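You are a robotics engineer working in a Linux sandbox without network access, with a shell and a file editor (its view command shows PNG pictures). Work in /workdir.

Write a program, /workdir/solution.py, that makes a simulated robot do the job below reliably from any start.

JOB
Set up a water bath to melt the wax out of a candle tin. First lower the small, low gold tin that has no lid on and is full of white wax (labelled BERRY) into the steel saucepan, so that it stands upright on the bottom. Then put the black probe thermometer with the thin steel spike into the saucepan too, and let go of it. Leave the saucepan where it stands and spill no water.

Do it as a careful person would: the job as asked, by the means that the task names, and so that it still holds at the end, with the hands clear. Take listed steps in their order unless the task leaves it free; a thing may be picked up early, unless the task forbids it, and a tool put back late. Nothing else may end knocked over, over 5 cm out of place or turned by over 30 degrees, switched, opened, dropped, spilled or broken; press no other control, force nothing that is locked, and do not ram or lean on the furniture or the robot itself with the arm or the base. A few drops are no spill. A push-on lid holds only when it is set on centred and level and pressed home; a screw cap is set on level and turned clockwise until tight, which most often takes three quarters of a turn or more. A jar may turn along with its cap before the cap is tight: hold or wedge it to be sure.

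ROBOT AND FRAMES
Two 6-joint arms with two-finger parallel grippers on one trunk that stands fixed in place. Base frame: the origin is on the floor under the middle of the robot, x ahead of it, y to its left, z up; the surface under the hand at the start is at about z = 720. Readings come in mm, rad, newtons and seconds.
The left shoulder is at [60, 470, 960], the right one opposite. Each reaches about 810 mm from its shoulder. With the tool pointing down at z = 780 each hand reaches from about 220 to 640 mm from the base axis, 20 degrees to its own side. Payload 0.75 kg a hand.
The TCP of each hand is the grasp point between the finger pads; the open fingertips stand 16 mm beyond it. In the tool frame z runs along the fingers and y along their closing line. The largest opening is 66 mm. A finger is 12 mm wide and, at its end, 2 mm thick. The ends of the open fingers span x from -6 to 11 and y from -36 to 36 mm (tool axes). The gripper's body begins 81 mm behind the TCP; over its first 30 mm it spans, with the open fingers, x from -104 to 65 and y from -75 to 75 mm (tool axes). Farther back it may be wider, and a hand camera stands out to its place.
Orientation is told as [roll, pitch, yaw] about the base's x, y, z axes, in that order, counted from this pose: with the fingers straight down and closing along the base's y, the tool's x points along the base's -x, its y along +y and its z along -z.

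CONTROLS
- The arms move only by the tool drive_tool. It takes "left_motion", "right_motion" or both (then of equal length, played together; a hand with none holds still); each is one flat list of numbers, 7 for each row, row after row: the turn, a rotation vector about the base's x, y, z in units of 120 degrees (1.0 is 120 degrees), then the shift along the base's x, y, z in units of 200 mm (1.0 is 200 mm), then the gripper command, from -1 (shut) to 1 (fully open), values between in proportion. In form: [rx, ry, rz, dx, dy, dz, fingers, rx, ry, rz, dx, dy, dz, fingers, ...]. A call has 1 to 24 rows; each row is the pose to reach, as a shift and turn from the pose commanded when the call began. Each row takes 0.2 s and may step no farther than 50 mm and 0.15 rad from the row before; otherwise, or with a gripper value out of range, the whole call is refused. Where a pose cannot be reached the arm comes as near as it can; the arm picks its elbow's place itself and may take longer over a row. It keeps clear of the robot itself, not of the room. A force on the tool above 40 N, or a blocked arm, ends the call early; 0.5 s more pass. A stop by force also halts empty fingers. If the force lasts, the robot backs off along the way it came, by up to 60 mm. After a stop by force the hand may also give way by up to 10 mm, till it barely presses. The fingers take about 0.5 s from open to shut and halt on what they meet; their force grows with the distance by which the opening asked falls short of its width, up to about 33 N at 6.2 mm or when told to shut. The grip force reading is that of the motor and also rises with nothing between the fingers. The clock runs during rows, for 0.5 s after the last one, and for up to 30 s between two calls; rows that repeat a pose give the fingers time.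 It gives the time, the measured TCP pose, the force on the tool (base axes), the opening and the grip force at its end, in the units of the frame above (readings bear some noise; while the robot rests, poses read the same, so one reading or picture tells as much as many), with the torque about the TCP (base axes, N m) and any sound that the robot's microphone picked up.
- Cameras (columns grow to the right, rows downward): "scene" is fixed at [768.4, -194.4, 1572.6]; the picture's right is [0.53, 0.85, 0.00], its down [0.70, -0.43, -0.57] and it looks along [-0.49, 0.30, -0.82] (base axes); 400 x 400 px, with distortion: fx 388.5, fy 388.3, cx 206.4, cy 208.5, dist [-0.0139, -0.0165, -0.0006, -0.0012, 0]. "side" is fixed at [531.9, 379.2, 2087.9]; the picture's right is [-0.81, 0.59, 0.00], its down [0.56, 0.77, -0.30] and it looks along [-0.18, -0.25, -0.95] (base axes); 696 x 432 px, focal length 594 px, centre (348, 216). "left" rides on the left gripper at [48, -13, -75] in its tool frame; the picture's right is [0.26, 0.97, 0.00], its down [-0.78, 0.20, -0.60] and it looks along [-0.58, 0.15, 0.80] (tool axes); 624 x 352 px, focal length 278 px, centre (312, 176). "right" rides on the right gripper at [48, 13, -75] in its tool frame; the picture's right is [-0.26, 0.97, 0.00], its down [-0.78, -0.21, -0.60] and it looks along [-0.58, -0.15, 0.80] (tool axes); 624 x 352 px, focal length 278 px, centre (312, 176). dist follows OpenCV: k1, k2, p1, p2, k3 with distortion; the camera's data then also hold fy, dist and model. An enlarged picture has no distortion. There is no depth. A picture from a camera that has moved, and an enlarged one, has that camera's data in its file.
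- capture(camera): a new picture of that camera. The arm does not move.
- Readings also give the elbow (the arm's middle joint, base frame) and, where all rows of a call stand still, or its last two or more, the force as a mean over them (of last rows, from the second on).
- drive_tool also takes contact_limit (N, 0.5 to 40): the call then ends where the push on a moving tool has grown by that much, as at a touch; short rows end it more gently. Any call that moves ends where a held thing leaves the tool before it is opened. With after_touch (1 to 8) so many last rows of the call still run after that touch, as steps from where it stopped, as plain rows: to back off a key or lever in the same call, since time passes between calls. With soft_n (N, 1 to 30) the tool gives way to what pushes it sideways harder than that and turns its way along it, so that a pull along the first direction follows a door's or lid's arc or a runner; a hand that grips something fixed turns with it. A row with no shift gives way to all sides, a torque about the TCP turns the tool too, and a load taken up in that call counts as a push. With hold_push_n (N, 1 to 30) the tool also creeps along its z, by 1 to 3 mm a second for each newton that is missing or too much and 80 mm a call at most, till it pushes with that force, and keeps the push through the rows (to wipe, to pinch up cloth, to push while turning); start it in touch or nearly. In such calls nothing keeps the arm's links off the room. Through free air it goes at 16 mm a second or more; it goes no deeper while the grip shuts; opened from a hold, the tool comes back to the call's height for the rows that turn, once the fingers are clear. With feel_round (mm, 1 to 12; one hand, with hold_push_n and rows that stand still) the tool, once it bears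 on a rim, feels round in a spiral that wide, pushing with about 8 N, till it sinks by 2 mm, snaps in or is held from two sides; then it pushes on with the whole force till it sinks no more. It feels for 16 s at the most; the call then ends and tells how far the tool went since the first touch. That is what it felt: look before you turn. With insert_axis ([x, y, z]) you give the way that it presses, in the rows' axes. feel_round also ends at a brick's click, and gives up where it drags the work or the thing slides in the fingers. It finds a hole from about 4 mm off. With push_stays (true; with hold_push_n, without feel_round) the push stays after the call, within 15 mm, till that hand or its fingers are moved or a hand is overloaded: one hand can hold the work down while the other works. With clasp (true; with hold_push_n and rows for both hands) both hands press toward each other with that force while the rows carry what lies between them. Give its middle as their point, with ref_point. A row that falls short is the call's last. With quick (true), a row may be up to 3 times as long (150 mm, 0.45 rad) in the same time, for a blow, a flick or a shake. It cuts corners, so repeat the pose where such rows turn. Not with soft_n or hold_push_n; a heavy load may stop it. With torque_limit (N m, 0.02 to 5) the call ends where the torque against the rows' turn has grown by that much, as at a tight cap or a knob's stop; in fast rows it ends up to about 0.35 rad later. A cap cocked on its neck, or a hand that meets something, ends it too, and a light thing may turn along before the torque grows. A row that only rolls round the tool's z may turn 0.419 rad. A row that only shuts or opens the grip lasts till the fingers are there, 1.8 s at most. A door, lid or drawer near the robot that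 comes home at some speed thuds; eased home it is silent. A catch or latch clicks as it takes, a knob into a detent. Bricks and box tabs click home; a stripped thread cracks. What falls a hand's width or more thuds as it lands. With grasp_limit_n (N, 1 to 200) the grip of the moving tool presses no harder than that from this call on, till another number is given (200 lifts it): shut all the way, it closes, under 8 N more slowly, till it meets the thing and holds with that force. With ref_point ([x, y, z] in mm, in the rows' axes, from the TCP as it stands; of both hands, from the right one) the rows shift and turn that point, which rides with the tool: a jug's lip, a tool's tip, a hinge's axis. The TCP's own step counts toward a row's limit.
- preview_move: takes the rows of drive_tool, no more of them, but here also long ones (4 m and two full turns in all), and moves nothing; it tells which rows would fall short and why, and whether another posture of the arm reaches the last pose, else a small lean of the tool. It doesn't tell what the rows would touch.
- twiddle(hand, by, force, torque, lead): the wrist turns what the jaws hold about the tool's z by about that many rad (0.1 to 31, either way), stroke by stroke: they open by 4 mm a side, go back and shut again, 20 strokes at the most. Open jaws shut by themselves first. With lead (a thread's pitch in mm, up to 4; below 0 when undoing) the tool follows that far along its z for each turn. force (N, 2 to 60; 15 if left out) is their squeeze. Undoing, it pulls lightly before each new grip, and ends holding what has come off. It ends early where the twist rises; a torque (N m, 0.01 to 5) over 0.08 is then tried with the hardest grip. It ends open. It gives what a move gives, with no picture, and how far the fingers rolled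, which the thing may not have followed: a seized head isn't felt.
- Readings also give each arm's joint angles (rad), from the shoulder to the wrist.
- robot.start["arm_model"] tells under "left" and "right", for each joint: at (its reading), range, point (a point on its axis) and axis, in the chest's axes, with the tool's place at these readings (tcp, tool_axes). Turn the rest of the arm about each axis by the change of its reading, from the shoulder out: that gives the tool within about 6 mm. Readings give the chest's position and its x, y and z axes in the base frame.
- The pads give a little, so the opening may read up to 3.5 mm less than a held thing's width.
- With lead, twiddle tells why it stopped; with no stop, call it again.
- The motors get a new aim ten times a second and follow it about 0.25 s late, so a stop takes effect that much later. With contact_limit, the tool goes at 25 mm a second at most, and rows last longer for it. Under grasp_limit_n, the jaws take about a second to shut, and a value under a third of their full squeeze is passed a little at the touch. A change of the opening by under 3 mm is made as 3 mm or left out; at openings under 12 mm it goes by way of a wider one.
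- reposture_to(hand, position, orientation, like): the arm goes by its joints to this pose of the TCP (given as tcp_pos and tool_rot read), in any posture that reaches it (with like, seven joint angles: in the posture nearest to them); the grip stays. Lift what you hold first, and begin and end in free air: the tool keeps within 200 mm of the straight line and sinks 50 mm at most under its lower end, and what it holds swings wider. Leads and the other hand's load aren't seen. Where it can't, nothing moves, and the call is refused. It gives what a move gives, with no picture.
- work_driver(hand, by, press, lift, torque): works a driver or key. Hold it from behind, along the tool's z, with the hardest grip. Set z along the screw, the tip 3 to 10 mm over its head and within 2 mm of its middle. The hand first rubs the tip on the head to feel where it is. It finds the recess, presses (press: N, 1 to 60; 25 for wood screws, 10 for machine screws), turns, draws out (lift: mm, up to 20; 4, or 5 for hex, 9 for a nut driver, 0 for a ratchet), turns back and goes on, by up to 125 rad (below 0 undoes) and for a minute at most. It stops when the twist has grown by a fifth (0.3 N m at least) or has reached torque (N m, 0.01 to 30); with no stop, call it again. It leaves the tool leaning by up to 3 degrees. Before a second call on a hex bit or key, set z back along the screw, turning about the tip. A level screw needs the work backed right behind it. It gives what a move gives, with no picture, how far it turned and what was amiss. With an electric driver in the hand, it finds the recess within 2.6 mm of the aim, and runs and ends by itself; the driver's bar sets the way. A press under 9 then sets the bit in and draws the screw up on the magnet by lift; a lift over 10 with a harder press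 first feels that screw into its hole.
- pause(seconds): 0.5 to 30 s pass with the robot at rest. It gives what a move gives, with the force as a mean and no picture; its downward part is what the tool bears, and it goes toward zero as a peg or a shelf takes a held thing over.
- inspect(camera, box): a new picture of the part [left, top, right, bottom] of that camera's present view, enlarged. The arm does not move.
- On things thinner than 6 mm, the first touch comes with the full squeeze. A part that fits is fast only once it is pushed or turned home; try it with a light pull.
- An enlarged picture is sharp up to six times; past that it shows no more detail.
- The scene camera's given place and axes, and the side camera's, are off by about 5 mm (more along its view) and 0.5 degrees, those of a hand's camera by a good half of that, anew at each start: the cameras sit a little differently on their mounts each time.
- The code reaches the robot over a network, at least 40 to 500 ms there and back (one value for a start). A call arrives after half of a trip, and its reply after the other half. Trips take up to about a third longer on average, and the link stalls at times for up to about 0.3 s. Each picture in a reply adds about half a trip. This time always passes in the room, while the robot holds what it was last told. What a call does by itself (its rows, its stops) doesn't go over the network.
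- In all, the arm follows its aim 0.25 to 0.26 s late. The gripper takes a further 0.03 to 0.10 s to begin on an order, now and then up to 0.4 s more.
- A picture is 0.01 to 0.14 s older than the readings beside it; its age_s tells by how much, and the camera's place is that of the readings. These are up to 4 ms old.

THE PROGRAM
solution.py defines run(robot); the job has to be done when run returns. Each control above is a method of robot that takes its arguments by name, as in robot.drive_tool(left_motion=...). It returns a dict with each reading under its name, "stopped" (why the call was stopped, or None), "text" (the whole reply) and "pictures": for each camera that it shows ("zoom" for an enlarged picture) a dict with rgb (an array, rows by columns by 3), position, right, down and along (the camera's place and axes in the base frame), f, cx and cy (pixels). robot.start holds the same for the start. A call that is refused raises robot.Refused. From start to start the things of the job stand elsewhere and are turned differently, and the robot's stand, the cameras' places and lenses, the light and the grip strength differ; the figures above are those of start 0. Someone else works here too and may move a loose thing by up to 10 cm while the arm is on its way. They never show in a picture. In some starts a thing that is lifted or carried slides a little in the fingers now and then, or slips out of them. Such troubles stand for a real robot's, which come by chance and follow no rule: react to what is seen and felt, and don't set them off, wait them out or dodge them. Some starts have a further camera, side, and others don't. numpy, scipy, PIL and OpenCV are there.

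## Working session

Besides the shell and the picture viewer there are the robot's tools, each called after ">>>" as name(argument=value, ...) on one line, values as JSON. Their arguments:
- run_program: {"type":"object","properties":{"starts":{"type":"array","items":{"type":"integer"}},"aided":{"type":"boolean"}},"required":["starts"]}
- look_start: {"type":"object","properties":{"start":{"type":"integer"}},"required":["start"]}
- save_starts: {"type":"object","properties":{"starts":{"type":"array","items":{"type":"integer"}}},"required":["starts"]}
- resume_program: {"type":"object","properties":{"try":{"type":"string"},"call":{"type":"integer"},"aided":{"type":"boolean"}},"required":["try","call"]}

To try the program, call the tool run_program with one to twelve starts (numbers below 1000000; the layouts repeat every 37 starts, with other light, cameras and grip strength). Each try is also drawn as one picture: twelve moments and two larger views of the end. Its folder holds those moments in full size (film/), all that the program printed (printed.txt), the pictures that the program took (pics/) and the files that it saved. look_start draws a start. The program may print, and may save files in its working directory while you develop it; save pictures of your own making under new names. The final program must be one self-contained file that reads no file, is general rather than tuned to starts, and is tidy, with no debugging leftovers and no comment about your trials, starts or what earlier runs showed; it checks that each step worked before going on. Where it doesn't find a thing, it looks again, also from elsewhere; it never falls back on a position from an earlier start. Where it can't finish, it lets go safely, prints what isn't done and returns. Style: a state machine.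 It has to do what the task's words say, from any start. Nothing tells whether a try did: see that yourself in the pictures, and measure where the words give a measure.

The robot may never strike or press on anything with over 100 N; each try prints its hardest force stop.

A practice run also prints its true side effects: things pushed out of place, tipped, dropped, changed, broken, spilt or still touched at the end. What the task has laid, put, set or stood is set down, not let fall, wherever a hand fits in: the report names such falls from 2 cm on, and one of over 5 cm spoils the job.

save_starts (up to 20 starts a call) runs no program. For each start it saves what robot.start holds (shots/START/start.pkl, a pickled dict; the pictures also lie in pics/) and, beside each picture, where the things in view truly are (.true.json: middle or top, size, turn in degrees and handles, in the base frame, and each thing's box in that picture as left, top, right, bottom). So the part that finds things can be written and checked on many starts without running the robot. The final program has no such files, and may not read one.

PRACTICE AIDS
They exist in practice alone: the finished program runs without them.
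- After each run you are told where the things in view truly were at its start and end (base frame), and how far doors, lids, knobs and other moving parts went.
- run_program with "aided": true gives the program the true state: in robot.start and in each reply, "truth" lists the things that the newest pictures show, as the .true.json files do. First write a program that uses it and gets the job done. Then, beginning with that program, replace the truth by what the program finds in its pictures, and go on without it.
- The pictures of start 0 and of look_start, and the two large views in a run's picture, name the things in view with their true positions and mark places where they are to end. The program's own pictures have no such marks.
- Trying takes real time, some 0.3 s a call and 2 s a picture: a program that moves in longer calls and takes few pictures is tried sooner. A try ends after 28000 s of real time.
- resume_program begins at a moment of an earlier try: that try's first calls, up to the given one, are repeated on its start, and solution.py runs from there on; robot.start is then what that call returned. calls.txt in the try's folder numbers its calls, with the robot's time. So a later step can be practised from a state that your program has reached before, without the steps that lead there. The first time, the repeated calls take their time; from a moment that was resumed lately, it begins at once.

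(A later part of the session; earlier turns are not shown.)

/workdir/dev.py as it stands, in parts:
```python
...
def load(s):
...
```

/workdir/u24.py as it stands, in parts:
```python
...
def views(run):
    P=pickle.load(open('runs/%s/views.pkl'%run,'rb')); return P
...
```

```bash
cd /workdir && cp -r src src_v10 && cat src/d_plan.py
```

```text
# ---------------------------------------------------------------- planning

STAND_FRONT, STAND_UNDERSIDE, STAND_TOP = 178.0, 772.0, 835.0
MAP_MIDDLE, MAP_HALF, MAP_STEP = np.array([420.0, 0.0, TABLE]), 420.0, 4.0
RELAY_COST = 3.0
WIDE_OPENING = {Tin: FULL_OPENING, Probe: 50.0}
NARROW_OPENING = {Tin: FULL_OPENING, Probe: 29.0}


def approach_opening(thing, pose):
    return WIDE_OPENING[thing] - 14 * thing.is_aloft(pose)


def hand_points(opening):
    """Points on the outside of the fingers, the camera and the gripper's body, in the tool frame."""
    points = [(x, sign * (opening / 2 + y), z) for sign in (1, -1) for z, xs, y in (
        (FINGERTIP, (-2, 10), 4.5), (-12, (-12, 14), 16), (-35, (-21, 17), 22), (-58, (-29, 20), 27)) for x in xs]
    points += [(x, y, -66) for x in (45, 65) for y in (-25, 25)]
    points += [(x, y, -81) for x in (-104, -70, -35, 0, 35, 65) for y in (-75, 75)]
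    return np.array(points + [(x, y, -81) for x in (-104, 65) for y in (-37, 0, 37)], float)


def body_points(thing):
    if thing is Tin:
        return circle(TIN_RADIUS, 0, 12)
    return np.array([(s - PROBE_GRIP, y, 0) for s in (0, 40, 80) for y in (-10, 10)]
                    + [(s - PROBE_GRIP, 0, 0) for s in (110, 140, 170, PROBE_LENGTH)], float)


def half_chord(radius, offset):
    return np.sqrt(radius ** 2 - offset ** 2)


def leaning_poses(pan, offset, heading, run, inside=True, tip_down=True):
    """Poses of the thermometer leaning on the rim, along a line that passes the pan's axis by offset.
    Its low end lies run beyond the rim, on the pan's bottom or else on the table."""
    rim = -half_chord(PAN_LIP, offset) if inside else half_chord(PAN_OUTER, offset)
    end, under_end, under_rim = (Probe.TIP, 2.0, PROBE_AXIS) if tip_down else (Probe.REAR, 6.0, 2.0)
    height = PAN_FLOOR * inside + under_end
    slope = np.arctan2(PAN_RIM - height, run) + np.arcsin(under_rim / np.hypot(PAN_RIM - height, run))
    axes = turn(slope[:, None] * ACROSS) @ yawed(0.0 if tip_down else np.pi)
    foot = np.stack([rim + run, offset, np.full_like(run, height)], -1)
    return Pose(pan.at, yawed(heading)) @ Pose(foot - axes @ end, axes)


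def leaning_families(pan):
    """All the ways in which the thermometer may come to lean on the pan, one array of poses for each kind."""
    for inside, tip_down in product((True, False), repeat=2):
        offset, heading, run = combinations(np.arange(-63, 64, 3.5), np.arange(144) * 2.5 * DEG,
                                            np.arange(115 if tip_down else 55, 172, 4))
        fit = run < half_chord(PAN_LIP, offset) + half_chord(PAN_INNER, offset) if inside else run > 0
        yield leaning_poses(pan, offset[fit], heading[fit], run[fit], inside, tip_down)


def holds(thing):
    """Ways to hold a thing, as tool poses in its frame, with their costs."""
    if thing is Tin:
        ways = product((0,), (0, -5, 5, -10, 10, -15, 15, -25, 25, -35, 35, -45, 45), (0, -4, 4))
        grip, depth = np.array([0, 0, 14.0]), 5.0
    else:
        ways = product((0, 180), (-35, -25, -14, -7, 0, 7, 14, 21), (0, -5, 5, -10, 10, -15, 15))
        grip, depth = np.array([0, 0, PROBE_AXIS]), 6.5
    tips, poses, costs = hand_points(WIDE_OPENING[thing]), [], []
    for yaw, pitch, roll in ways:
        axes = Rotation.from_euler("zxy", [yaw, roll, -pitch], degrees=True).as_matrix() @ TOOL_DOWN
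        pose = Pose(grip - axes @ [PAD, 0, FINGERTIP - depth], axes)
        poses.append(pose.shifted(max(0.0, -pose.points(tips)[:, 2].min()) * UP))
        costs.append((pitch / 10) ** 2 + (roll / 5) ** 2 if thing is Tin
                     else ((pitch - 9) / 14) ** 2 + (roll / 7) ** 2 + 2 * (yaw != 0))
    return Pose.stack(poses), np.array(costs)


class World:
    """Where the things were last seen, and which parts of the table are bare."""

    def __init__(self):
        self.where = {}
        self.room = None
        self.setbacks = []               # arms, and grips at which they did not get a thing

    def map_table(self, views):
        """How far each place is from the table's edge and from clutter; the job's things are kept apart."""
        bare = cluttered = False
        for view in views:
            for thing, pose in self.where.items():
                for solid in thing.solids(12.0):
                    view.hide(pose.points(solid))
            _, channels = view.from_above(MAP_MIDDLE, MAP_HALF, MAP_STEP)
            roughness = cv2.morphologyEx(np.nan_to_num(channels), cv2.MORPH_GRADIENT, np.ones((5, 5))).max(-1)
            glare = (channels @ LIGHT > 0) & (roughness < 0.16)
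            wood = glare | ((foreign(channels) < 0) & (np.abs(channels @ GOLD) < 0.1))
            bare, cluttered = bare | wood, cluttered | (np.isfinite(channels).all(-1) & ~wood)
        _, parts, sizes, _ = cv2.connectedComponentsWithStats(cv2.erode(bare.astype(np.uint8), None))
        top = (parts > 0) & (sizes[parts, cv2.CC_STAT_AREA] > 0.3 * sizes[1:, cv2.CC_STAT_AREA].max(initial=0))
        table = np.zeros(bare.shape, np.uint8)
        if top.any():
            cv2.fillConvexPoly(table, cv2.convexHull(cv2.findNonZero(top.astype(np.uint8))), 1)
        self.room = MAP_STEP * cv2.distanceTransform(table & (bare | ~cluttered), cv2.DIST_L2, 5)

    def room_at(self, points):
        cells = np.clip((points[..., :2] - MAP_MIDDLE[:2] + MAP_HALF) / MAP_STEP, 0, len(self.room) - 1)
        cells = np.round(cells).astype(int)
        return self.room[cells[..., 0], cells[..., 1]]

    def from_pan(self, point):
        return np.linalg.norm((point - self.where[Pan].at)[:2])

    def in_pan(self, thing, pose):
        if thing is not Probe:
            return self.from_pan(pose.at) < PAN_OUTER
        foot = min(pose.points([Probe.REAR, Probe.TIP]), key=lambda end: end[2])
        return Probe.is_aloft(pose) and self.from_pan(foot) < PAN_OUTER

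    def shift_pan(self, pose):
        """Note the pan's new place; what stands in it goes along. Gives the shift."""
        shift = pose.at - self.where[Pan].at
        for thing in [thing for thing, known in self.where.items() if self.in_pan(thing, known)]:
            self.where[thing] = self.where[thing].shifted(shift)
        return shift

    def handle_solids(self):
        """The pan's handle, to blank it out of a view of what lies under it."""
        return [self.where[Pan].points(Pan.handle(3.0))] if Pan in self.where else []

    def handle_line(self):
        return self.where[Pan].points([[PAN_OUTER + 15, 0, 75], [HANDLE_END - 15, 0, 82]])

    def from_overhangs(self, points, underside=-np.inf):
        """How far points are from the pan's handle, taken down to the table, and the stand, down to underside."""
        pan, height, handle = self.where[Pan], points[..., 2], self.handle_line()[:, :2]
        return np.minimum(np.max([points[..., 0] - STAND_FRONT, height - STAND_TOP, underside - height], 0),
                          np.maximum(segment_distance(points[..., :2], *handle) - 18, height - pan.at[2] - PAN_RIM))

    def clearance(self, points, carried, underside=-np.inf):
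        """How far points are from the overhangs, and from the pan and the other thing, taken down to the table."""
        pan = self.where[Pan]
        flat, height = points[..., :2], points[..., 2] - pan.at[2]
        wall = np.abs(np.linalg.norm(flat - pan.at[:2], axis=-1) - (PAN_OUTER + PAN_INNER) / 2)
        gaps = [self.from_overhangs(points, underside),
                np.maximum(wall - (PAN_OUTER - PAN_INNER) / 2, height - PAN_RIM)]
        if carried is not Tin and Tin in self.where:
            tin = self.where[Tin].at
            gaps.append(np.maximum(np.linalg.norm(flat - tin[:2], axis=-1) - TIN_RADIUS,
                                   points[..., 2] - tin[2] - TIN_HEIGHT))
        if carried is not Probe and Probe in self.where:
            ends = self.where[Probe].points([Probe.REAR, Probe.TIP])[:, :2]
            gaps.append(np.maximum(segment_distance(flat, *ends) - 8, height - 2 * PROBE_AXIS))
        return np.min(gaps, 0)

    def hand_cost(self, arm, tools, thing, opening):
        """The cost of each tool pose for the arm's posture, there and above, and for its clearance."""
        cost = arm.strain(tools) + 0.3 * arm.strain(tools.shifted(70 * UP))
        open_ = cost < NEVER / 10
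        gap = self.clearance(tools[open_].points(hand_points(opening)), thing, STAND_UNDERSIDE).min(-1)
        cost[open_] += 4 * beyond(-gap, -20, -2)
        return cost

    def way_out(self, arm, thing, hold):
        """The least level shift after which nothing overhangs the hand's load."""
        load = arm.tool.points(hold.local(body_points(thing)))
        if self.from_overhangs(load).min() > 12:
            return np.zeros(3)
        shifts = np.pad(square_grid(90, 10).reshape(-1, 2), ((0, 0), (0, 1)))
        tools, loads = Pose(arm.tool.at + shifts, np.tile(arm.tool.axes, (len(shifts), 1, 1))), load + shifts[:, None]
        gap = np.minimum(self.clearance(loads, thing), self.room_at(loads) + 10).min(-1)
        costs = np.linalg.norm(shifts, axis=1) + 8 * np.maximum(20 - gap, 0) + 5 * arm.strain(tools)
        return shifts[costs.argmin()]

    def crossing_height(self, arm, goal, thing, hold):
        """The lowest height at which the hand and its load get to goal well clear of everything."""
        load = hold.local(body_points(thing))
        for height in np.arange(TABLE + 60, CROSSING_HEIGHT, 15):
            path = arm.path(arm.tool.raised_to(height), goal.raised_to(height), 12)
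            points = path.points(np.vstack([load, hand_points(arm.opening)]))
            gap = min(self.clearance(points, thing).min(), points[..., 2].min() - TABLE - 10)
            if gap > 18 and self.room_at(path.points(load)).min() > 10:
                return height
        return CROSSING_HEIGHT

    def places_in_pan(self, thing):
        """Poses in which the thing may rest in the pan, with their costs."""
        pan = self.where[Pan]
        if thing is Tin:
            off, side, yaw = combinations((12, 18, 24), HEADINGS[::2], HEADINGS)
            spots = pan.at + off[:, None] * (yawed(side) @ AHEAD) + PAN_FLOOR * UP
            return Pose(spots, yawed(yaw)), (24 - off) / 8
        offset, heading, spare = combinations(np.arange(-28, 29, 4), HEADINGS, (9, 5))
        poses = leaning_poses(pan, offset, heading, half_chord(PAN_LIP, offset) + half_chord(PAN_INNER - spare, offset))
        line = poses.points(np.linspace(Probe.REAR, Probe.TIP, 40))[..., :2]
        off, to_tin = (np.linalg.norm(line - other.at[:2], axis=-1).min(-1) for other in (pan, self.where[Tin]))
        to_handle = np.linalg.norm(line[:, 0] - pan.points(PAN_OUTER * AHEAD)[:2], axis=-1)
        return poses, ((off / 32) ** 2 + (9 - spare) / 2.5 + 2 * beyond(TIN_RADIUS - to_tin, -18, -5)
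                       + beyond(-to_handle, -60, -30))

    def places_on_table(self, thing, arms):
        """Free places that all these arms come near: poses by place and heading, with their costs."""
        spots = np.pad(square_grid(260, 20).reshape(-1, 2), ((0, 0), (0, 1))) + MAP_MIDDLE
        near = np.max([np.linalg.norm((spots - arm.shoulder)[:, :2], axis=1) for arm in arms], 0) < 645
        beside_pan = np.linalg.norm((spots - self.where[Pan].at)[:, :2], axis=1) > PAN_OUTER
        spots = spots[near & beside_pan & (self.room_at(spots) > 20)]
        shape = (len(spots), len(HEADINGS))
        poses = Pose(np.broadcast_to(spots[:, None], shape + (3,)), np.broadcast_to(yawed(HEADINGS), shape + (3, 3)))
        points = poses.points(body_points(thing))
        gap = np.minimum(self.room_at(points), self.clearance(points, thing)).min(-1)
        return poses, 3 * beyond(-gap, -55, -12)

    def blindness(self, arm, tools, target):
        """From 0 to 1, how much the pan's handle hides target from a hand that comes down to these poses."""
        sight = np.linspace(tools.points([arm.mount.at, arm.mount.at - [0, 0, 65]]), target, 16)
        return np.clip((40 - segment_distance(sight, *self.handle_line()).min(0)) / 25, 0, 1).mean(-1)

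    def count_setbacks(self, arm, tools):
        """For each tool pose, how often this arm has failed with much the same one."""
        return sum((np.linalg.norm(tools.at - grip.at, axis=-1) < 30) & (np.sum(tools.axes * grip.axes, (-2, -1)) > 2.7)
                   for who, grip in self.setbacks if who is arm)

    def pick_costs(self, arm, thing, ways):
        """For each hold, the cheapest frame of the thing (the round tin has many) to take it by, and its cost.
        The arm errs most along its reach, so the fingers, which barely span the tin, had better close across it."""
        seen = self.where[thing]
        poses = Pose.stack([Pose(seen.at, yawed(yaw)) for yaw in HEADINGS] if thing is Tin else [seen])
        tools, opening = poses[:, None] @ ways, approach_opening(thing, seen)
        beside = np.array([[PAD, sign * (opening / 2 + 14), FINGERTIP] for sign in (1, -1)])
        crowding = np.clip(1 - self.room_at(tools.points(beside)) / 12, 0, 1).sum(-1)
        costs = self.hand_cost(arm, tools, thing, opening) + 0.7 * crowding
        costs += 5 * self.blindness(arm, tools, seen.at + thing.middle * UP) + self.count_setbacks(arm, tools) ** 2 / 2
        if thing is Tin:
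            costs += np.cos(bearing(tools.axes[..., 1]) - bearing(seen.at - arm.shoulder)) ** 2
        return poses[costs.argmin(0)], costs.min(0)

    def place_costs(self, arm, thing, places, costs, ways):
        """The cost of setting the thing down, for each place and each hold."""
        total = np.full(costs.shape + (len(ways.at),), NEVER)
        fit = costs < NEVER / 10
        total[fit] = costs[fit][:, None] + self.hand_cost(arm, places[fit][:, None] @ ways, thing,
                                                          NARROW_OPENING[thing])
        return total

    def best_place_in_pan(self, arm, thing, hold):
        """The best place for a thing that is in the hand, sparing needless turns; None if there is none."""
        places, costs = self.places_in_pan(thing)
        turning = np.linalg.norm(turn_of(places.axes @ hold.axes @ arm.tool.axes.T), axis=-1)
        total = self.place_costs(arm, thing, places, costs + 0.2 * turning, Pose.stack([hold]))[:, 0]
        return places[total.argmin()] if total.min() < NEVER / 10 else None

    def plan(self, thing, arms):
        """The next carry: into the pan, or to a place on the table from which it can be taken there."""
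        ways, way_costs = holds(thing)
        in_pan, in_pan_costs = self.places_in_pan(thing)
        picks = {arm: self.pick_costs(arm, thing, ways) for arm in arms}
        finish = {arm: self.place_costs(arm, thing, in_pan, in_pan_costs, ways) + way_costs for arm in arms}
        options = []
        for arm in arms:
            total = finish[arm] + picks[arm][1]
            place, way = np.unravel_index(total.argmin(), total.shape)
            options.append(Carry(total.min(), arm, picks[arm][0][way], ways[way], in_pan[place], True))
        if all(option.cost > RELAY_COST for option in options):
            spots, spot_costs = self.places_on_table(thing, arms)
            if spot_costs.size:
                there = {arm: self.place_costs(arm, thing, spots, spot_costs / 2, ways) for arm in arms}
                onward = np.min([(there[arm] + finish[arm].min(0)).min(-1) for arm in arms], 0)
                if thing is Tin:
                    onward = onward.min(1, keepdims=True)
                for arm in arms:
                    total = there[arm] + onward[..., None] + picks[arm][1] + way_costs + RELAY_COST
                    spot, heading, way = np.unravel_index(total.argmin(), total.shape)
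                    options.append(Carry(total.min(), arm, picks[arm][0][way], ways[way], spots[spot, heading], False))
        return min((option for option in options if option.cost < NEVER / 10), key=lambda o: o.cost, default=None)


@dataclass
class Carry:
    cost: float
    arm: Arm
    source: Pose                 # the thing where it is taken
    hold: Pose                   # the tool in the thing's frame
    place: Pose                  # the thing where it is set down
    into_pan: bool
    tries: int = 0
    may_press: bool = False      # it is seen to have no buttons underneath
```

```bash
cd /workdir && cat src/e_job.py
```

```text
# ---------------------------------------------------------------- the job

GRIPPED_OPENING = {Tin: (48.0, 62.0), Probe: (12.0, 26.0)}
MOST_SLIDE = {Tin: 10.0, Probe: 4.0}
HEADROOM = {Tin: 16.0, Probe: 35.0}              # under the stand or the pan's handle
# The stages of an approach: the hand's height over its grip, how exactly it goes there,
# and how far from where it was expected the thing may then be seen.
STAGES = {Tin: ((110, 8, 35), (72, 5, 20), (40, 2.5, 20), (21, 2.5, 8), (3, 2.5, 8)),
          Probe: ((110, 8, 35), (65, 5, 20), (32, 2.5, 20), (8, 2.5, 8))}
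LOOKOUTS = [np.array([x, side * y, TABLE]) for side in (-1, 1)
            for x, y in ((330, 330), (510, 330), (510, 110), (330, 110))]
MOST_STEPS, MOST_STOPS, MOST_SWEEPS, MOST_DOUBTS = 180, 8, 3, 4


class Job:
    """The state machine. Each state is a method that returns the next one, or None at the end."""

    def __init__(self, robot):
        self.robot, self.readings = robot, dict(robot.start)
        self.arms = [Arm(robot, name, self.readings) for name in ("left", "right")]
        self.fixed_cameras = [name for name in ("scene", "side") if name in robot.start["pictures"]]
        self.world = World()
        self.where = self.world.where
        self.to_do = [Tin, Probe]
        self.carry = None
        self.pan_seen_by = None
        self.misses = []                 # things, and places where a hand's camera did not find them
        self.sweeps = 0
        self.doubts = 0                  # how often a thing was put back as a precaution

    @property
    def thing(self):
        return self.to_do[0]

    @property
    def arm(self):
        return self.carry.arm

    @property
    def missing(self):
        return [thing for thing in [Pan] + self.to_do if thing not in self.where]

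    def run(self):
        state, steps = self.survey, 0
        try:
            while state and steps < MOST_STEPS and sum(arm.stops for arm in self.arms) < MOST_STOPS:
                state, steps = state(), steps + 1
        except self.robot.Refused as refusal:
            print("A call was refused:", refusal)
        self.finish()

    def finish(self):
        """Set down whatever is held, clear the hands and tell how things stand."""
        if self.to_do and self.carry and self.holding():
            self.put_back()
            self.let_go()
        for arm in self.arms:
            arm.park()
        if self.to_do:
            print("Not done: not seen to be in the saucepan:", ", ".join(thing.name for thing in self.to_do))
        else:
            print("Done: the tin stands in the saucepan and the thermometer leans in it.")

    # ---- seeing

    def fixed_view(self, camera):
        reply = self.robot.capture(camera=camera)
        self.readings.update(reply)
        return View(reply["pictures"][camera], hidden=[solid for arm in self.arms for solid in arm.solids()])

    def find_with_fixed(self, camera, view, thing):
        """Rough places in the whole view, each tested in an enlarged picture.
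        One where a hand has missed the thing comes last, and after two misses it is left out."""
        def misses_at(pose):
            return sum(what is thing and np.linalg.norm((pose.at - at)[:2]) < 25 for what, at in self.misses)

        height, width = view.channels.shape[:2]
        for rough in sorted(thing.candidates(view, MAP_MIDDLE, 330, 5), key=misses_at):
            outline = view.project(rough.points(drum(thing.size, 2 * thing.middle)))
            box = np.clip([outline.min(0), outline.max(0)], 0, [width, height]).astype(int)
            if np.min(box[1] - box[0]) < 16 or misses_at(rough) > 1:
                continue
            reply = self.robot.inspect(camera=camera, box=box.ravel().tolist())
            zoom = View(reply["pictures"]["zoom"], hidden=self.world.handle_solids())
            fit = locate(zoom, thing, rough.at, 20, thing.spread(0, 0), 1)
            if fit:
                return Pan.with_handle(view, fit.pose) if thing is Pan else fit.pose
        return None

    def find_with_hand(self, arm, view, thing, near, learn=True, following=False):
        """The thing as this hand's camera sees it near the given pose, or None.
        One that the camera is following is taken to be still there while it is hidden."""
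        if thing.is_aloft(near):
            return self.find_leaning(view, near)
        if following and view.share_in_view(near.points(thing.edges(near.local(view.camera.at))[:, :3])) < 0.3:
            return near
        spread = thing.spread(10, arm.skew_doubt if learn else 0)
        fit = best_fit(view, thing, [near], spread, 0.05 if thing is Pan or following else 0.25, 0.16 * following)
        if thing is Probe and (fit is None or fit.support < 0.8):
            fit = better(fit, best_fit(view, thing, thing.variants(near), spread))
        if fit is None or fit.support < 0.8:
            fit = better(fit, locate(view, thing, near.at, 110, spread))
        if fit is None:
            return None
        if fit.seen < (0.18 if thing is Pan else 0.25):      # enough to tell that it is still there, but no more
            return near
        pose = fit.pose
        if learn and fit.seen > 0.5 and fit.support > thing.least_support and fit.look is not ProbeRolled:
            error = np.cross(UP, pose.axes[:, 2])
            if thing is Probe:
                error = pose.axes[:, 1] * (error @ pose.axes[:, 1])
            pose = arm.learn_tilt(pose, error)
            view.camera = arm.tool @ arm.mount
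        pose = thing.levelled(pose)
        return pose if thing is Probe else Pose(pose.at, near.axes)

    def look_down(self, arm, target, distance, away=0.0, hidden=()):
        """Bring this hand's camera over target, turned by about away; its view, or None."""
        goal = arm.vantage(target, distance, lean_and_yaw(arm.tool.axes)[1] + away)
        if goal is None:
            return None
        self.make_way(arm)
        arm.asked_opening = FULL_OPENING
        return arm.look(hidden) if arm.travel(goal, CROSSING_HEIGHT, 6) else None

    def find_leaning(self, view, guess):
        """The thermometer where it leans on the pan's rim (or only seems to, and lies beside it), or None."""
        pan, spread = self.where[Pan], [6, 6, 5, 0, 0.05, 0.08]
        fit = guess and best_fit(view, ProbeLeaning, ProbeLeaning.variants(guess), spread, slack=0.06)
        if not fit or fit.support < 0.7:
            starts = [pose for poses in leaning_families(pan) for pose in ProbeLeaning.likeliest(view, poses, 3)]
            fit = better(fit, best_fit(view, ProbeLeaning, starts, spread, least_seen=0.8))
        if fit is None or self.world.in_pan(Probe, fit.pose):
            return fit and fit.pose
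        flat = locate(view, Probe, np.append(fit.pose.at[:2], pan.at[2]), 90, Probe.spread(10, 0.03))
        if flat and flat.support > fit.support:
            return Probe.levelled(flat.pose)
        return fit.pose if fit.support > Probe.least_support else None

    def find_tin_in_pan(self, view):
        """The tin if it stands upright on the pan's bottom, or None."""
        bottom = self.where[Pan].at + PAN_FLOOR * UP
        fit = locate(view, Tin, bottom, 60, Tin.spread(5, 0.03), 3)
        if fit is None or abs(fit.pose.at[2] - bottom[2]) > 10 or fit.pose.axes[2, 2] < np.cos(8 * DEG):
            return None
        return Tin.levelled(fit.pose) if self.world.in_pan(Tin, fit.pose) else None

    def look_into_pan(self, arm, things):
        """Note the places of the pan and of these things in it, looking from other sides too if need be.
        Gives what was not seen."""
        unseen = [Pan] + things
        for away in (0.0, 1.0, -2.0):
            view = self.look_down(arm, self.where[Pan].at + PAN_RIM * UP, 120, away)
            pan = view and self.find_with_hand(arm, view, Pan, self.where[Pan])
            if pan:
                self.world.shift_pan(pan)
                self.pan_seen_by = arm
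                poses = {thing: self.find_tin_in_pan(view) if thing is Tin
                         else self.find_leaning(view, self.where.get(Probe)) for thing in unseen if thing is not Pan}
                self.where.update({thing: pose for thing, pose in poses.items() if pose})
                unseen = [thing for thing, pose in poses.items() if not pose]
            if not unseen:
                break
        return unseen

    def forget(self, things):
        for thing in things:
            self.where.pop(thing, None)
            if thing is Pan:
                self.pan_seen_by = None

    def note_miss(self, thing):
        self.misses.append((thing, self.where[thing].at))
        self.forget([thing])

    def look_again(self):
        """The state in which to look for a thing that is no longer under the hand."""
        near_pan = self.world.from_pan(self.arm.tool.at) < PAN_OUTER + (25 if self.thing is Tin else 150)
        return self.recover if near_pan else self.search

    def holding(self):
        low, high = GRIPPED_OPENING[self.thing]
        return self.arm.asked_opening == 0 and low < self.arm.opening < high

    def check_hold(self, view):
        """Note how the thing now sits in the fingers and blank it out of the view. False if it was not seen."""
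        held = self.arm.tool @ self.carry.hold.inverse()
        look = ProbeAloft if self.thing is Probe else Tin
        spread = [4, 1.5, 3, 0, 0.08, 0.02] if self.thing is Probe else [4, 4, 4, 0.06, 0.06, 0]
        slid = [held.shifted(-share * MOST_SLIDE[self.thing] * UP) for share in (0.7, 1.5)]
        swung = [held @ Pose(np.zeros(3), turn(angle * ACROSS)) for angle in (-0.4, -0.2, 0.2, 0.4)]
        fit = best_fit(view, look, [held], spread)
        for starts in (slid, swung):
            fit = better(fit, best_fit(view, look, starts, spread))
        if fit:
            held = fit.pose
            self.carry.hold = held.inverse() @ self.arm.tool
        for solid in self.thing.solids(3.0):
            view.hide(held.points(solid))
        return fit is not None

    # ---- moving

    def nearest_arm(self, point):
        return min(self.arms, key=lambda arm: np.linalg.norm(point - arm.shoulder))

    def make_way(self, arm):
        for other in self.arms:
            if other is not arm:
                other.park()

    def above_place(self):
        """The hand's pose before it lowers its load. A spike enters the pan well short of the far wall."""
        carry = self.carry
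        if not carry.into_pan:
            return (carry.place @ carry.hold).shifted(35 * UP)
        short = yawed(carry.place.yaw) @ AHEAD * (20 if self.thing is Probe else 0)
        return (carry.place @ carry.hold).shifted((PAN_RIM + 15) * UP - short)

    def touch_down(self):
        """Sink till the thing is felt to rest or, if it may not be pressed, to just short of its place."""
        arm, carry = self.arm, self.carry
        above = arm.tool.at[2] - (carry.place @ carry.hold).at[2]
        return arm.sink(above + 18 if carry.may_press else above - 5) or not carry.may_press

    def let_go(self):
        self.where[self.thing] = self.arm.tool @ self.carry.hold.inverse()
        self.arm.fingers(NARROW_OPENING[self.thing])
        self.arm.back_off(70)

    # ---- states

    def survey(self):
        """Find whatever is not known, with the fixed cameras."""
        views = []
        for camera in self.fixed_cameras:
            views.append(self.fixed_view(camera))
            for thing in self.missing:
                pose = self.find_with_fixed(camera, views[-1], thing)
                if pose:
                    self.where[thing] = pose
        if self.missing:
            return self.search
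        if self.world.room is None or self.misses:
            self.world.map_table(views)
        return self.plan

    def search(self):
        """Clear the fixed cameras' view; if that was done, go over the table with the hands' cameras."""
        if any([arm.park() for arm in self.arms]):
            return self.survey
        self.sweeps += 1
        if self.sweeps > MOST_SWEEPS:
            return None
        for target in LOOKOUTS:
            arm = self.nearest_arm(target)
            view = self.look_down(arm, target, 165, hidden=self.world.handle_solids())
            for thing in self.missing if view else ():
                fit = locate(view, thing, target, 170, thing.spread(10, arm.skew_doubt), 3)
                if fit:
                    pose = thing.levelled(fit.pose)
                    self.where[thing] = Pan.with_handle(view, pose) if thing is Pan else pose
            if not self.missing:
                return self.survey
        self.misses.clear()
        return self.recover if self.missing[0] is self.thing else self.search

    def plan(self):
        """Choose the next carry: which arm, which hold and which place."""
        if self.missing:
            return self.survey
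        if self.world.in_pan(self.thing, self.where[self.thing]):
            return self.check_pan
        carry = self.world.plan(self.thing, self.arms)
        if carry is None:
            self.forget([self.thing])
            return self.search
        self.carry = carry
        self.make_way(carry.arm)
        return self.view_pan if carry.into_pan and self.pan_seen_by is not carry.arm else self.approach

    def view_pan(self):
        """The hand that is to fill the pan sees it first, while nothing in the fingers hides it."""
        if Pan in self.look_into_pan(self.arm, [] if self.thing is Tin else [Tin]):
            self.note_miss(Pan)
        return self.plan

    def approach(self):
        """Come down on the thing in stages, looking at each, till the open fingers stand around it."""
        arm, carry, thing = self.arm, self.carry, self.thing
        arm.asked_opening = approach_opening(thing, carry.source)
        for stage, (height, within, leeway) in enumerate(STAGES[thing]):
            grip = carry.source @ carry.hold
            goal = grip.shifted(-height * grip.axes[:, 2])
            if stage == 0:
                arrived = arm.travel(goal.shifted(25 * goal.axes[:, 0]), CROSSING_HEIGHT, within)
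            else:
                arrived = arm.descend(goal, within)
            if arrived and height < 10:
                arm.sink(arm.tool.at[2] - grip.at[2] + 3 * thing.is_aloft(carry.source))
            view = arm.look(self.world.handle_solids())
            seen = self.find_with_hand(arm, view, thing, carry.source, learn=stage in (1, 2), following=stage > 0)
            if seen is None:
                self.note_miss(thing)
                break
            moved = np.linalg.norm((seen.at - carry.source.at)[:2]) + 40 * abs(wrap(seen.yaw - carry.source.yaw))
            self.where[thing] = carry.source = seen
            carry.may_press = carry.may_press or thing is Tin or Probe.shows_buttons(view, seen)
            if moved > leeway or not arrived:
                break
        else:
            return self.grasp
        self.world.setbacks.append((arm, grip))
        arm.back_off(max(100 - height, 0))
        return self.plan if seen else self.look_again()

    def grasp(self):
        """Shut the fingers, which centres the thing between them, lift it a little and see that it sits deep."""
        arm, carry, planned = self.arm, self.carry, self.carry.hold
        arm.fingers(0.0)
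        if not self.holding():
            self.world.setbacks.append((arm, arm.tool))
            return self.lost
        self.sweeps = 0
        hold = carry.source.inverse() @ arm.tool
        carry.hold = hold.shifted(-hold.axes[:, 1] * ((hold.at - planned.at) @ hold.axes[:, 1]))
        way_out = self.world.way_out(arm, self.thing, carry.hold)
        arm.move(arm.tool.shifted((HEADROOM[self.thing] if way_out.any() else 35) * UP), step=15)
        arm.move(arm.tool.shifted(way_out), 6, step=20)
        carry.source = carry.source.shifted(way_out)
        seen = self.check_hold(arm.look())
        if not self.holding():
            return self.lost
        firm = seen and (planned.at - carry.hold.at) @ planned.axes[:, 2] < MOST_SLIDE[self.thing]
        if firm or self.doubts >= MOST_DOUBTS:
            return self.bring
        self.doubts += 1
        return self.put_back

    def bring(self):
        """Carry the thing to just above its place, as low as is safe, and check hold and pan from there."""
        arm, carry, thing = self.arm, self.carry, self.thing
        carry.tries += 1
        if carry.into_pan:
            carry.place = self.world.best_place_in_pan(arm, thing, carry.hold)
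        elif abs(carry.source.at[2] - TABLE) < 15:
            carry.place = Pose(np.append(carry.place.at[:2], carry.source.at[2]), carry.place.axes)
        if carry.place is None or carry.tries > 3:
            return self.put_back
        goal = self.above_place()
        arrived = arm.travel(goal, self.world.crossing_height(arm, goal, thing, carry.hold), 30)
        view = arm.look()
        if not self.holding():
            return self.lost
        self.check_hold(view)
        if not arrived:
            return self.bring
        pan = self.find_with_hand(arm, view, Pan, self.where[Pan]) if carry.into_pan else None
        if pan:
            shift = self.world.shift_pan(pan)
            carry.place = carry.place.shifted(shift)
            return self.set_down if np.linalg.norm(shift) < 25 else self.bring
        if carry.into_pan and self.doubts < MOST_DOUBTS:
            self.doubts, self.pan_seen_by = self.doubts + 2, None
            return self.put_back
        return self.set_down

    def set_down(self):
        """Lower the thing, making up for any slide in the fingers, till it rests."""
        arm, carry, outline = self.arm, self.carry, body_points(self.thing)
        if carry.into_pan and np.linalg.norm((self.above_place().at - arm.tool.at)[:2]) > 12:
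            arm.move(self.above_place(), 20)
        for _ in range(3):
            goal = carry.place @ carry.hold
            arrived = arm.descend(goal.shifted(10 * UP), 2.5)
            view = arm.look()
            if not self.holding():
                return self.release if arm.miss(goal)[0] < 15 else self.lost
            self.check_hold(view)
            astray = (arm.tool @ carry.hold.inverse()).points(outline) - carry.place.points(outline)
            in_line = np.abs(astray - astray[:, 2].mean() * UP).max() < 7
            if in_line or not arrived:
                break
        resting = not arrived and in_line and astray[:, 2].mean() < 5
        if resting or (arrived and self.touch_down()) or not self.holding():
            return self.release
        arm.move(arm.tool.raised_to(CROSSING_HEIGHT + 20))
        return self.bring

    def put_back(self):
        """Set the thing down where it was taken, to begin afresh."""
        arm, carry = self.arm, self.carry
        carry.place, carry.into_pan = carry.source, False
        goal = (carry.place @ carry.hold).shifted(12 * UP)
        if arm.miss(goal)[0] > 45:
            arm.travel(goal.shifted(25 * UP), CROSSING_HEIGHT + 20)
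        if not self.holding():
            return self.lost
        if arm.descend(goal, 3):
            self.touch_down()
        return self.release

    def release(self):
        self.let_go()
        if self.carry.into_pan:
            return self.check_pan
        arm, thing = self.arm, self.thing
        seen = self.find_with_hand(arm, arm.look(), thing, thing.levelled(self.where.pop(thing)), learn=False)
        if seen:
            self.where[thing] = seen
        return self.plan

    def lost(self):
        """The fingers are empty: the thing has slipped out, or was missed."""
        arm = self.arm
        print(f"The {self.thing.name} is not in the fingers; looking for it again.")
        arm.fingers(NARROW_OPENING[self.thing])
        arm.move(arm.tool.raised_to(CROSSING_HEIGHT))
        self.forget([self.thing])
        return self.look_again()

    def recover(self):
        """See whether the thing has fallen into or against the pan."""
        unseen = self.look_into_pan(self.pan_seen_by or self.nearest_arm(self.where[Pan].at), [self.thing])
        self.forget(unseen)
        return self.search if unseen else self.plan

    def check_pan(self):
        """A step counts as done only when the pan is seen to hold all that it should by now."""
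        expected = [Tin] if self.thing is Tin else [Tin, Probe]
        unseen = self.look_into_pan(self.pan_seen_by or self.nearest_arm(self.where[Pan].at), expected)
        if self.thing in unseen:
            self.forget({Pan, self.thing} & set(unseen))
            return self.search
        if not self.world.in_pan(self.thing, self.where[self.thing]):
            return self.plan
        if self.thing is Probe:
            self.to_do = unseen
            return None
        self.to_do.remove(Tin)
        return self.plan


def run(robot):
    Job(robot).run()
```

```bash
cd /workdir && cat src/a_base.py; cat mk.sh lg.sh res.py edit.py; cat src/z_dev.py; ls runs | tail -30
```

```text
"""Water bath: stand the open candle tin in the saucepan, then lay the thermometer in beside it.

The fixed cameras find the things roughly; each hand then steers by its own camera.
A thing that no single arm can take to the pan is passed on by way of a free place on the table.
Lengths are in mm, angles in rad.
"""
from dataclasses import dataclass, replace
from functools import partial
from itertools import product

import cv2
import numpy as np
from scipy.spatial.transform import Rotation

TABLE = 720.0
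AHEAD, ACROSS, UP = np.eye(3)
TOOL_DOWN = np.diag([-1.0, 1.0, -1.0])
DEG = np.pi / 180

FULL_OPENING = 66.0
FINGERTIP = 16.8                 # beyond the TCP
PAD = 3.0                        # the pads' middle, along the tool's x

PAN_OUTER, PAN_LIP, PAN_INNER = 96.3, 87.0, 83.0         # radii
PAN_RIM, PAN_FLOOR = 87.0, 6.0                           # heights
HANDLE_END = 241.0
TIN_RADIUS, TIN_HEIGHT, WAX_LEVEL = 29.0, 35.0, 21.8
PROBE_LENGTH, PROBE_BODY, PROBE_AXIS = 193.0, 84.0, 8.5
PROBE_GRIP = 40.0                # from its rear end: between the buttons, which the pads must not press


def unit(v):
    return v / np.linalg.norm(v, axis=-1, keepdims=True)


def turn(vector):
    return Rotation.from_rotvec(vector).as_matrix()


def turn_of(axes):
    return Rotation.from_matrix(axes).as_rotvec()


def yawed(angle):
    return turn(np.multiply.outer(np.ravel(angle), UP)).reshape(np.shape(angle) + (3, 3))


def bearing(v):
    return np.arctan2(v[..., 1], v[..., 0])


def wrap(angle):
    return (angle + np.pi) % (2 * np.pi) - np.pi


def combinations(*choices):
    return [grid.ravel().astype(float) for grid in np.meshgrid(*choices, indexing="ij")]


def circle(radius, height, count):
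    a = np.arange(count) * 2 * np.pi / count
    return np.stack([radius * np.cos(a), radius * np.sin(a), np.full(count, float(height))], -1)


def drum(radius, height):
    return np.vstack([circle(radius, 0, 24), circle(radius, height, 24)])


def segment_distance(points, a, b):
    t = np.clip((points - a) @ (b - a) / ((b - a) @ (b - a)), 0, 1)
    return np.linalg.norm(points - a - t[..., None] * (b - a), axis=-1)


@dataclass
class Pose:
    """A frame. A thing's frame lies in the middle of its underside (the thermometer's under its
    grip), with x along the spike or the pan's handle. Arrays of frames can be chained and indexed."""
    at: np.ndarray
    axes: np.ndarray

    def __matmul__(self, other):
        return Pose(self.at + (self.axes @ other.at[..., None])[..., 0], self.axes @ other.axes)

    def __getitem__(self, index):
        return Pose(self.at[index], self.axes[index])

    @staticmethod
    def stack(poses):
        return Pose(np.array([p.at for p in poses]), np.array([p.axes for p in poses]))

    def inverse(self):
        return Pose(-self.at @ self.axes, self.axes.T)

    def points(self, local):
        local = np.asarray(local, float)
        if self.at.ndim > 1:
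            return self.at[..., None, :] + local @ np.swapaxes(self.axes, -1, -2)
        return self.at + local @ self.axes.T

    def local(self, points):
        return (points - self.at) @ self.axes

    def shifted(self, by):
        return Pose(self.at + by, self.axes)

    def raised_to(self, height):
        return self.shifted(max(height - self.at[2], 0) * UP)

    @property
    def yaw(self):
        return float(bearing(self.axes[:, 0]))


#!/bin/bash
cd /workdir; if [ "$1" = final ]; then cat src/[a-y]_*.py > solution.py; else cat src/[a-z]_*.py > solution.py; fi
if [ "$1" = drop ]; then sed -i "s/DROP = None/DROP = \"$2\"/" solution.py; fi
python3 -m py_compile solution.py && wc -l solution.py
#!/bin/bash
sed 's/  */ /g; s/\[ /[/g; s/\. / /g; s/\.\]/]/g; s/ \]/]/g' /workdir/runs/$1/log.txt | cut -c1-175
import sys,glob,re
# brief digest of a batch of runs
for d in sorted(glob.glob('/workdir/runs/%s_start*'%sys.argv[1]),key=lambda x:int(x.split('start')[-1])):
    L=open(d+'/log.txt').read().split('\n'); out=[]
    for l in L:
        if l.startswith('=='):
            w=l.split(); out.append({'survey':'S','plan':'','view_pan':'V','approach':' A'+(w[3][0]+w[4][0] if len(w)>4 else ''),'grasp':'G','bring':'B','set_down':'D','release':'R','check_pan':'C','finish':' F'}.get(w[1],' <'+w[1]+'>'))
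        elif re.search(r'op [\d.]+ \S',l): out.append(' !'+re.split(r'op [\d.]+ ',l)[1][:28]+'! ')
    print(d.split('start')[-1],''.join(out),'|',open(d+'/printed.txt').read().strip().replace('\n',' ')[:70] if 'Done' not in open(d+'/printed.txt').read() else '')
def sub(path, old, new):
    s=open(path).read(); assert s.count(old)==1,(path,old,s.count(old)); open(path,'w').write(s.replace(old,new))
def between(path,a,b,new):
    s=open(path).read(); assert s.count(a)==1,(path,a,s.count(a)); i=s.index(a); j=s.index(b,i); open(path,'w').write(s[:i]+new+s[j:])
A,B,C,D,E,Z=['/workdir/src/'+n+'.py' for n in 'a_base b_vision c_arm d_plan e_job z_dev'.split()]


# ---- dev hook
import pickle, time, traceback
np.set_printoptions(precision=1, suppress=True, linewidth=170)
_log = open("log.txt", "w"); _n = [0]; _job = [None]; _views = []; _moves = []
def L(*a): print(*a, file=_log, flush=True)
_init = View.__init__
def _vi(self, picture, camera=None, hidden=()):
    _init(self, picture, camera, hidden); self.rgb = picture["rgb"]; _n[0] += 1; self.n = _n[0]
    _views.append(({k: v for k, v in picture.items()}, self.camera.at, self.camera.axes, [np.array(h) for h in hidden]))
    self.im = np.ascontiguousarray(np.asarray(self.rgb)[:, :, ::-1]).copy(); self.im[np.isnan(self.channels[..., 0]), 0] = 130; cv2.imwrite("o%03d.jpg" % self.n, self.im)
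View.__init__ = _vi
_bf = best_fit; _fe = fit_edges; _all = []; _calls = []
def fit_edges(*a):
    f = _fe(*a); _all.append(f); return f
def best_fit(view, thing, starts, spread, *a, **k):
    _all.clear(); starts = list(starts); f = _bf(view, thing, starts, spread, *a, **k)
    if not starts: L('  no starts'); return f
    g = f or max(_all, key=lambda x: x.support)
    _calls.append((view.n, thing.__name__, [(s.at, s.axes) for s in starts], list(spread), (g.pose.at, g.pose.axes), bool(f)))
    m = thing.edges(g.pose.local(view.camera.at))
    for u in view.project(g.pose.points(m[:, :3])):
        if np.all(np.abs(u) < 5000): cv2.circle(view.im, tuple(np.round(u * 16).astype(int)), 14, (0, 255, 0) if f else (0, 0, 255), -1, cv2.LINE_AA, 4)
    cv2.imwrite("o%03d.jpg" % view.n, view.im)
    L("  fit o%03d %s %s sup %.2f seen %.2f" % (view.n, thing.name[:5], "ok" if f else "NO", g.support, g.seen), g.pose.at, "d", g.pose.at - starts[0].at, "n", g.pose.axes[:2, 2] / DEG, "yaw %.0f" % (g.pose.yaw / DEG))
    return f
_dr = Arm.drive; DROP = None; _left = [0]
def _drive(self, shifts, turns, *a, **k):
    if DROP and _seq[-1] in ("bring", "set_down") and _job[0].thing.__name__ == DROP and _job[0].carry.into_pan and _left[0] >= 0:
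        _left[0] -= len(shifts)
        if _left[0] < 0:
            m = len(shifts) + _left[0] + 1; _dr(self, shifts[:m], turns[:m]); L("    TEST OPENING at", self.tool.at); print("test opening at", self.tool.at, "from pan %.0f" % _job[0].world.from_pan(self.tool.at))
            self.asked_opening = self.opening + 9; _dr(self, np.zeros((1, 3)), np.zeros((1, 3))); self.asked_opening = 0.0; _dr(self, np.zeros((3, 3)), np.zeros((3, 3)))
            return False
    r0 = {k: v for k, v in self.readings.items() if k.startswith(self.name)}; t0 = self.tool; ok = _dr(self, shifts, turns, *a, **k); t1 = self.tool; r = self.readings
    L("    %s t%.0f cmd" % (self.name[0], r["t"]), np.array(shifts[-1]), np.array(turns[-1]) / DEG, "got", t1.at - t0.at, turn_of(t1.axes @ t0.axes.T) / DEG, "at", t1.at, "F", np.round(r[self.name + "_force"]).astype(int), "op %.1f" % self.opening, r["stopped"] or "")
    _moves.append((self.name, np.array(shifts), np.array(turns), r0, {k: v for k, v in r.items() if k.startswith(self.name)}, r['stopped']))
    return ok
Arm.drive = _drive
_seq = []
def _wrap(name):
    f = getattr(Job, name)
    def g(self):
        c = self.carry; _seq.append(name); _job[0] = self
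        L("== %s t%.0f" % (name, self.readings["t"]), *([c.arm.name, self.to_do and self.thing.name, "cost %.1f" % c.cost, "src", c.source.at, "hold", c.hold.at, turn_of(c.hold.axes @ TOOL_DOWN) / DEG] + (["place", c.place.at, "%.0f" % (c.place.yaw / DEG)] if c.place else []) + ["skew", c.arm.skew / DEG] if c else []))
        r = f(self)
        if name == "finish":
            odd = [s for s in _seq if s not in ("survey", "plan", "view_pan", "approach", "grasp", "bring", "set_down", "release", "check_pan", "finish")]
            print("t%.0f" % self.readings["t"], "surveys", _seq.count("survey"), "approaches", _seq.count("approach"), "grasps", _seq.count("grasp"), *odd)
        return r
    setattr(Job, name, g)
for _name in "survey search plan view_pan approach grasp bring set_down release put_back lost recover check_pan finish".split(): _wrap(_name)
_main = run
def run(robot):
    if not {"scene", "left", "right"} <= set(robot.start.get("pictures", {})) or "arm_model" not in robot.start:
        st = robot.start; st.setdefault("arm_model", {'left': {'point': [[60.0, 470.0, -48.0], [60.0, 470.0, 0.0]]}, 'right': {'point': [[60.0, -470.0, -48.1], [60.0, -470.0, 0.0]]}}); pics = dict(st.get("pictures", {}))
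        for cam in ("scene", "side", "left", "right"):
            try: r = robot.capture(camera=cam); pics.update(r["pictures"]); st.update(r)
            except robot.Refused: pass
        st["pictures"] = pics; print("resumed", sorted(pics))
    _left[0] = int(np.random.default_rng(int(robot.start['pictures']['scene']['rgb'].sum())).integers(9, 27))
    try: _main(robot)
    except Exception: L(traceback.format_exc()); raise
    finally: pickle.dump({"views": _views, "calls": _calls, "moves": _moves, "model": robot.start["arm_model"]}, open("views.pkl", "wb"))
034_start145
034_start146
034_start147
034_start148
034_start149
034_start150
034_start151
034_start152
034_start153
034_start154
034_start155
034_start156
035_start157
035_start158
035_start159
035_start160
035_start161
035_start162
035_start163
035_start164
035_start165
035_start166
035_start167
035_start168
036_start109
036_start110
036_start134
036_start157
036_start158
036_start162
```

```bash
cd /workdir && cat > x1.py <<'E'
import pickle,glob,numpy as np,sys
from scipy.spatial.transform import Rotation as R
TD=np.diag([-1.,1,-1]); rows=[]
for d in sorted(glob.glob('runs/03[2-6]_start*')):
    try: P=pickle.load(open(d+'/views.pkl','rb'))
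    except Exception as e: continue
    for n,sh,tu,r0,r1,st in P['moves']:
        at=np.array(r1[n+'_tcp_pos']); ax=R.from_euler('xyz',r1[n+'_tool_rot']).as_matrix()@TD
        w=at-200*ax[:,2]-np.array([60,470 if n=='left' else -470,960.]); F=np.array(r1[n+'_force'])
        rows.append((np.linalg.norm(w),np.linalg.norm(F),at[2]))
        if st and 'force' in st: print(d,n,'span %.0f'%np.linalg.norm(w),'z %.0f'%at[2],F,np.round(r1[n+'_joint angles'],2),st[:150])
rows=np.array(rows)
for a,b in zip([0,450,500,535,550,560,570,580,590],[450,500,535,550,560,570,580,590,620]):
    m=(rows[:,0]>=a)&(rows[:,0]<b)
    if m.any(): print(a,b,m.sum(),'F median %.0f 95%% %.0f max %.0f'%(np.median(rows[m,1]),np.percentile(rows[m,1],95),rows[m,1].max()))
E
python3 x1.py
```

```text
runs/036_start110 left span 591 z 835 [-16.9  24.2  -1.2] [ 0.96  1.03  0.    0.64  0.02  1.43 -2.71] stopped in row 1 (left hand): the force on the tool passed its limit at 40 N (the readings are from after the stop); the commanded pose is now the mea
runs/036_start110 left span 597 z 862 [  8.6 -11.3   1.4] [0.96 1.03 0.   0.54 0.06 1.57 0.52] stopped in row 8 (left hand): the force on the tool passed its limit at 40 N (the readings are from after the stop); the commanded pose is now the mea
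runs/036_start110 left span 597 z 864 [-12.   15.7  -4. ] [0.96 1.03 0.   0.54 0.06 1.58 1.14] stopped in row 8 (left hand): the force on the tool passed its limit at 40 N (the readings are from after the stop); the commanded pose is now the mea
0 450 1277 F median 10 95% 17 max 24
450 500 770 F median 10 95% 20 max 24
500 535 1507 F median 12 95% 23 max 27
535 550 613 F median 11 95% 25 max 29
550 560 230 F median 10 95% 26 max 30
560 570 220 F median 16 95% 29 max 33
570 580 44 F median 16 95% 30 max 32
580 590 15 F median 14 95% 33 max 33
590 620 17 F median 21 95% 38 max 39
```

```bash
cd /workdir && ./mk.sh final && python3 - <<'E'
s=open('solution.py').read().rstrip()+'\n'; open('solution.py','w').write(s)
import re,ast
print('long',[i+1 for i,l in enumerate(s.split('\n')) if len(l)>120])
print('io',re.findall(r'\bopen\(|pickle|imwrite|truth|\.save|traceback|dev hook',s))
t=ast.parse(s)
names=[n.name for n in ast.walk(t) if isinstance(n,(ast.FunctionDef,ast.ClassDef))]+[x.id for n in t.body if isinstance(n,ast.Assign) for tg in n.targets for x in ast.walk(tg) if isinstance(x,ast.Name)]
print('unused',[n for n in set(names) if len(re.findall(r'\b'+n+r'\b',s))<2 and not n.startswith('__')])
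print('prints',re.findall(r'print\(.*',s))
E
cp solution.py final_v4.py; diff final_v3.py final_v4.py; python3 -m py_compile solution.py
```

```text
1570 solution.py
long []
io []
unused []
prints ['print("A call was refused:", refusal)', 'print("Not done: not seen to be in the saucepan:", ", ".join(thing.name for thing in self.to_do))', 'print("Done: the tin stands in the saucepan and the thermometer leans in it.")', 'print(f"The {self.thing.name} is not in the fingers; looking for it again.")']
631a632
> SHOULDER_PLAY = 1.8 * DEG        # how far the joint's aim turns back before the joint follows
826a828
>         """Withdraw along the fingers. The shoulder's play is taken up first, or the hand would swing inward."""
827a830,831
>         swing = SHOULDER_PLAY * unit(np.cross(tool.at - self.shoulder, UP))
>         self.drive([np.cross(swing, tool.at - self.shoulder)], [swing])
```

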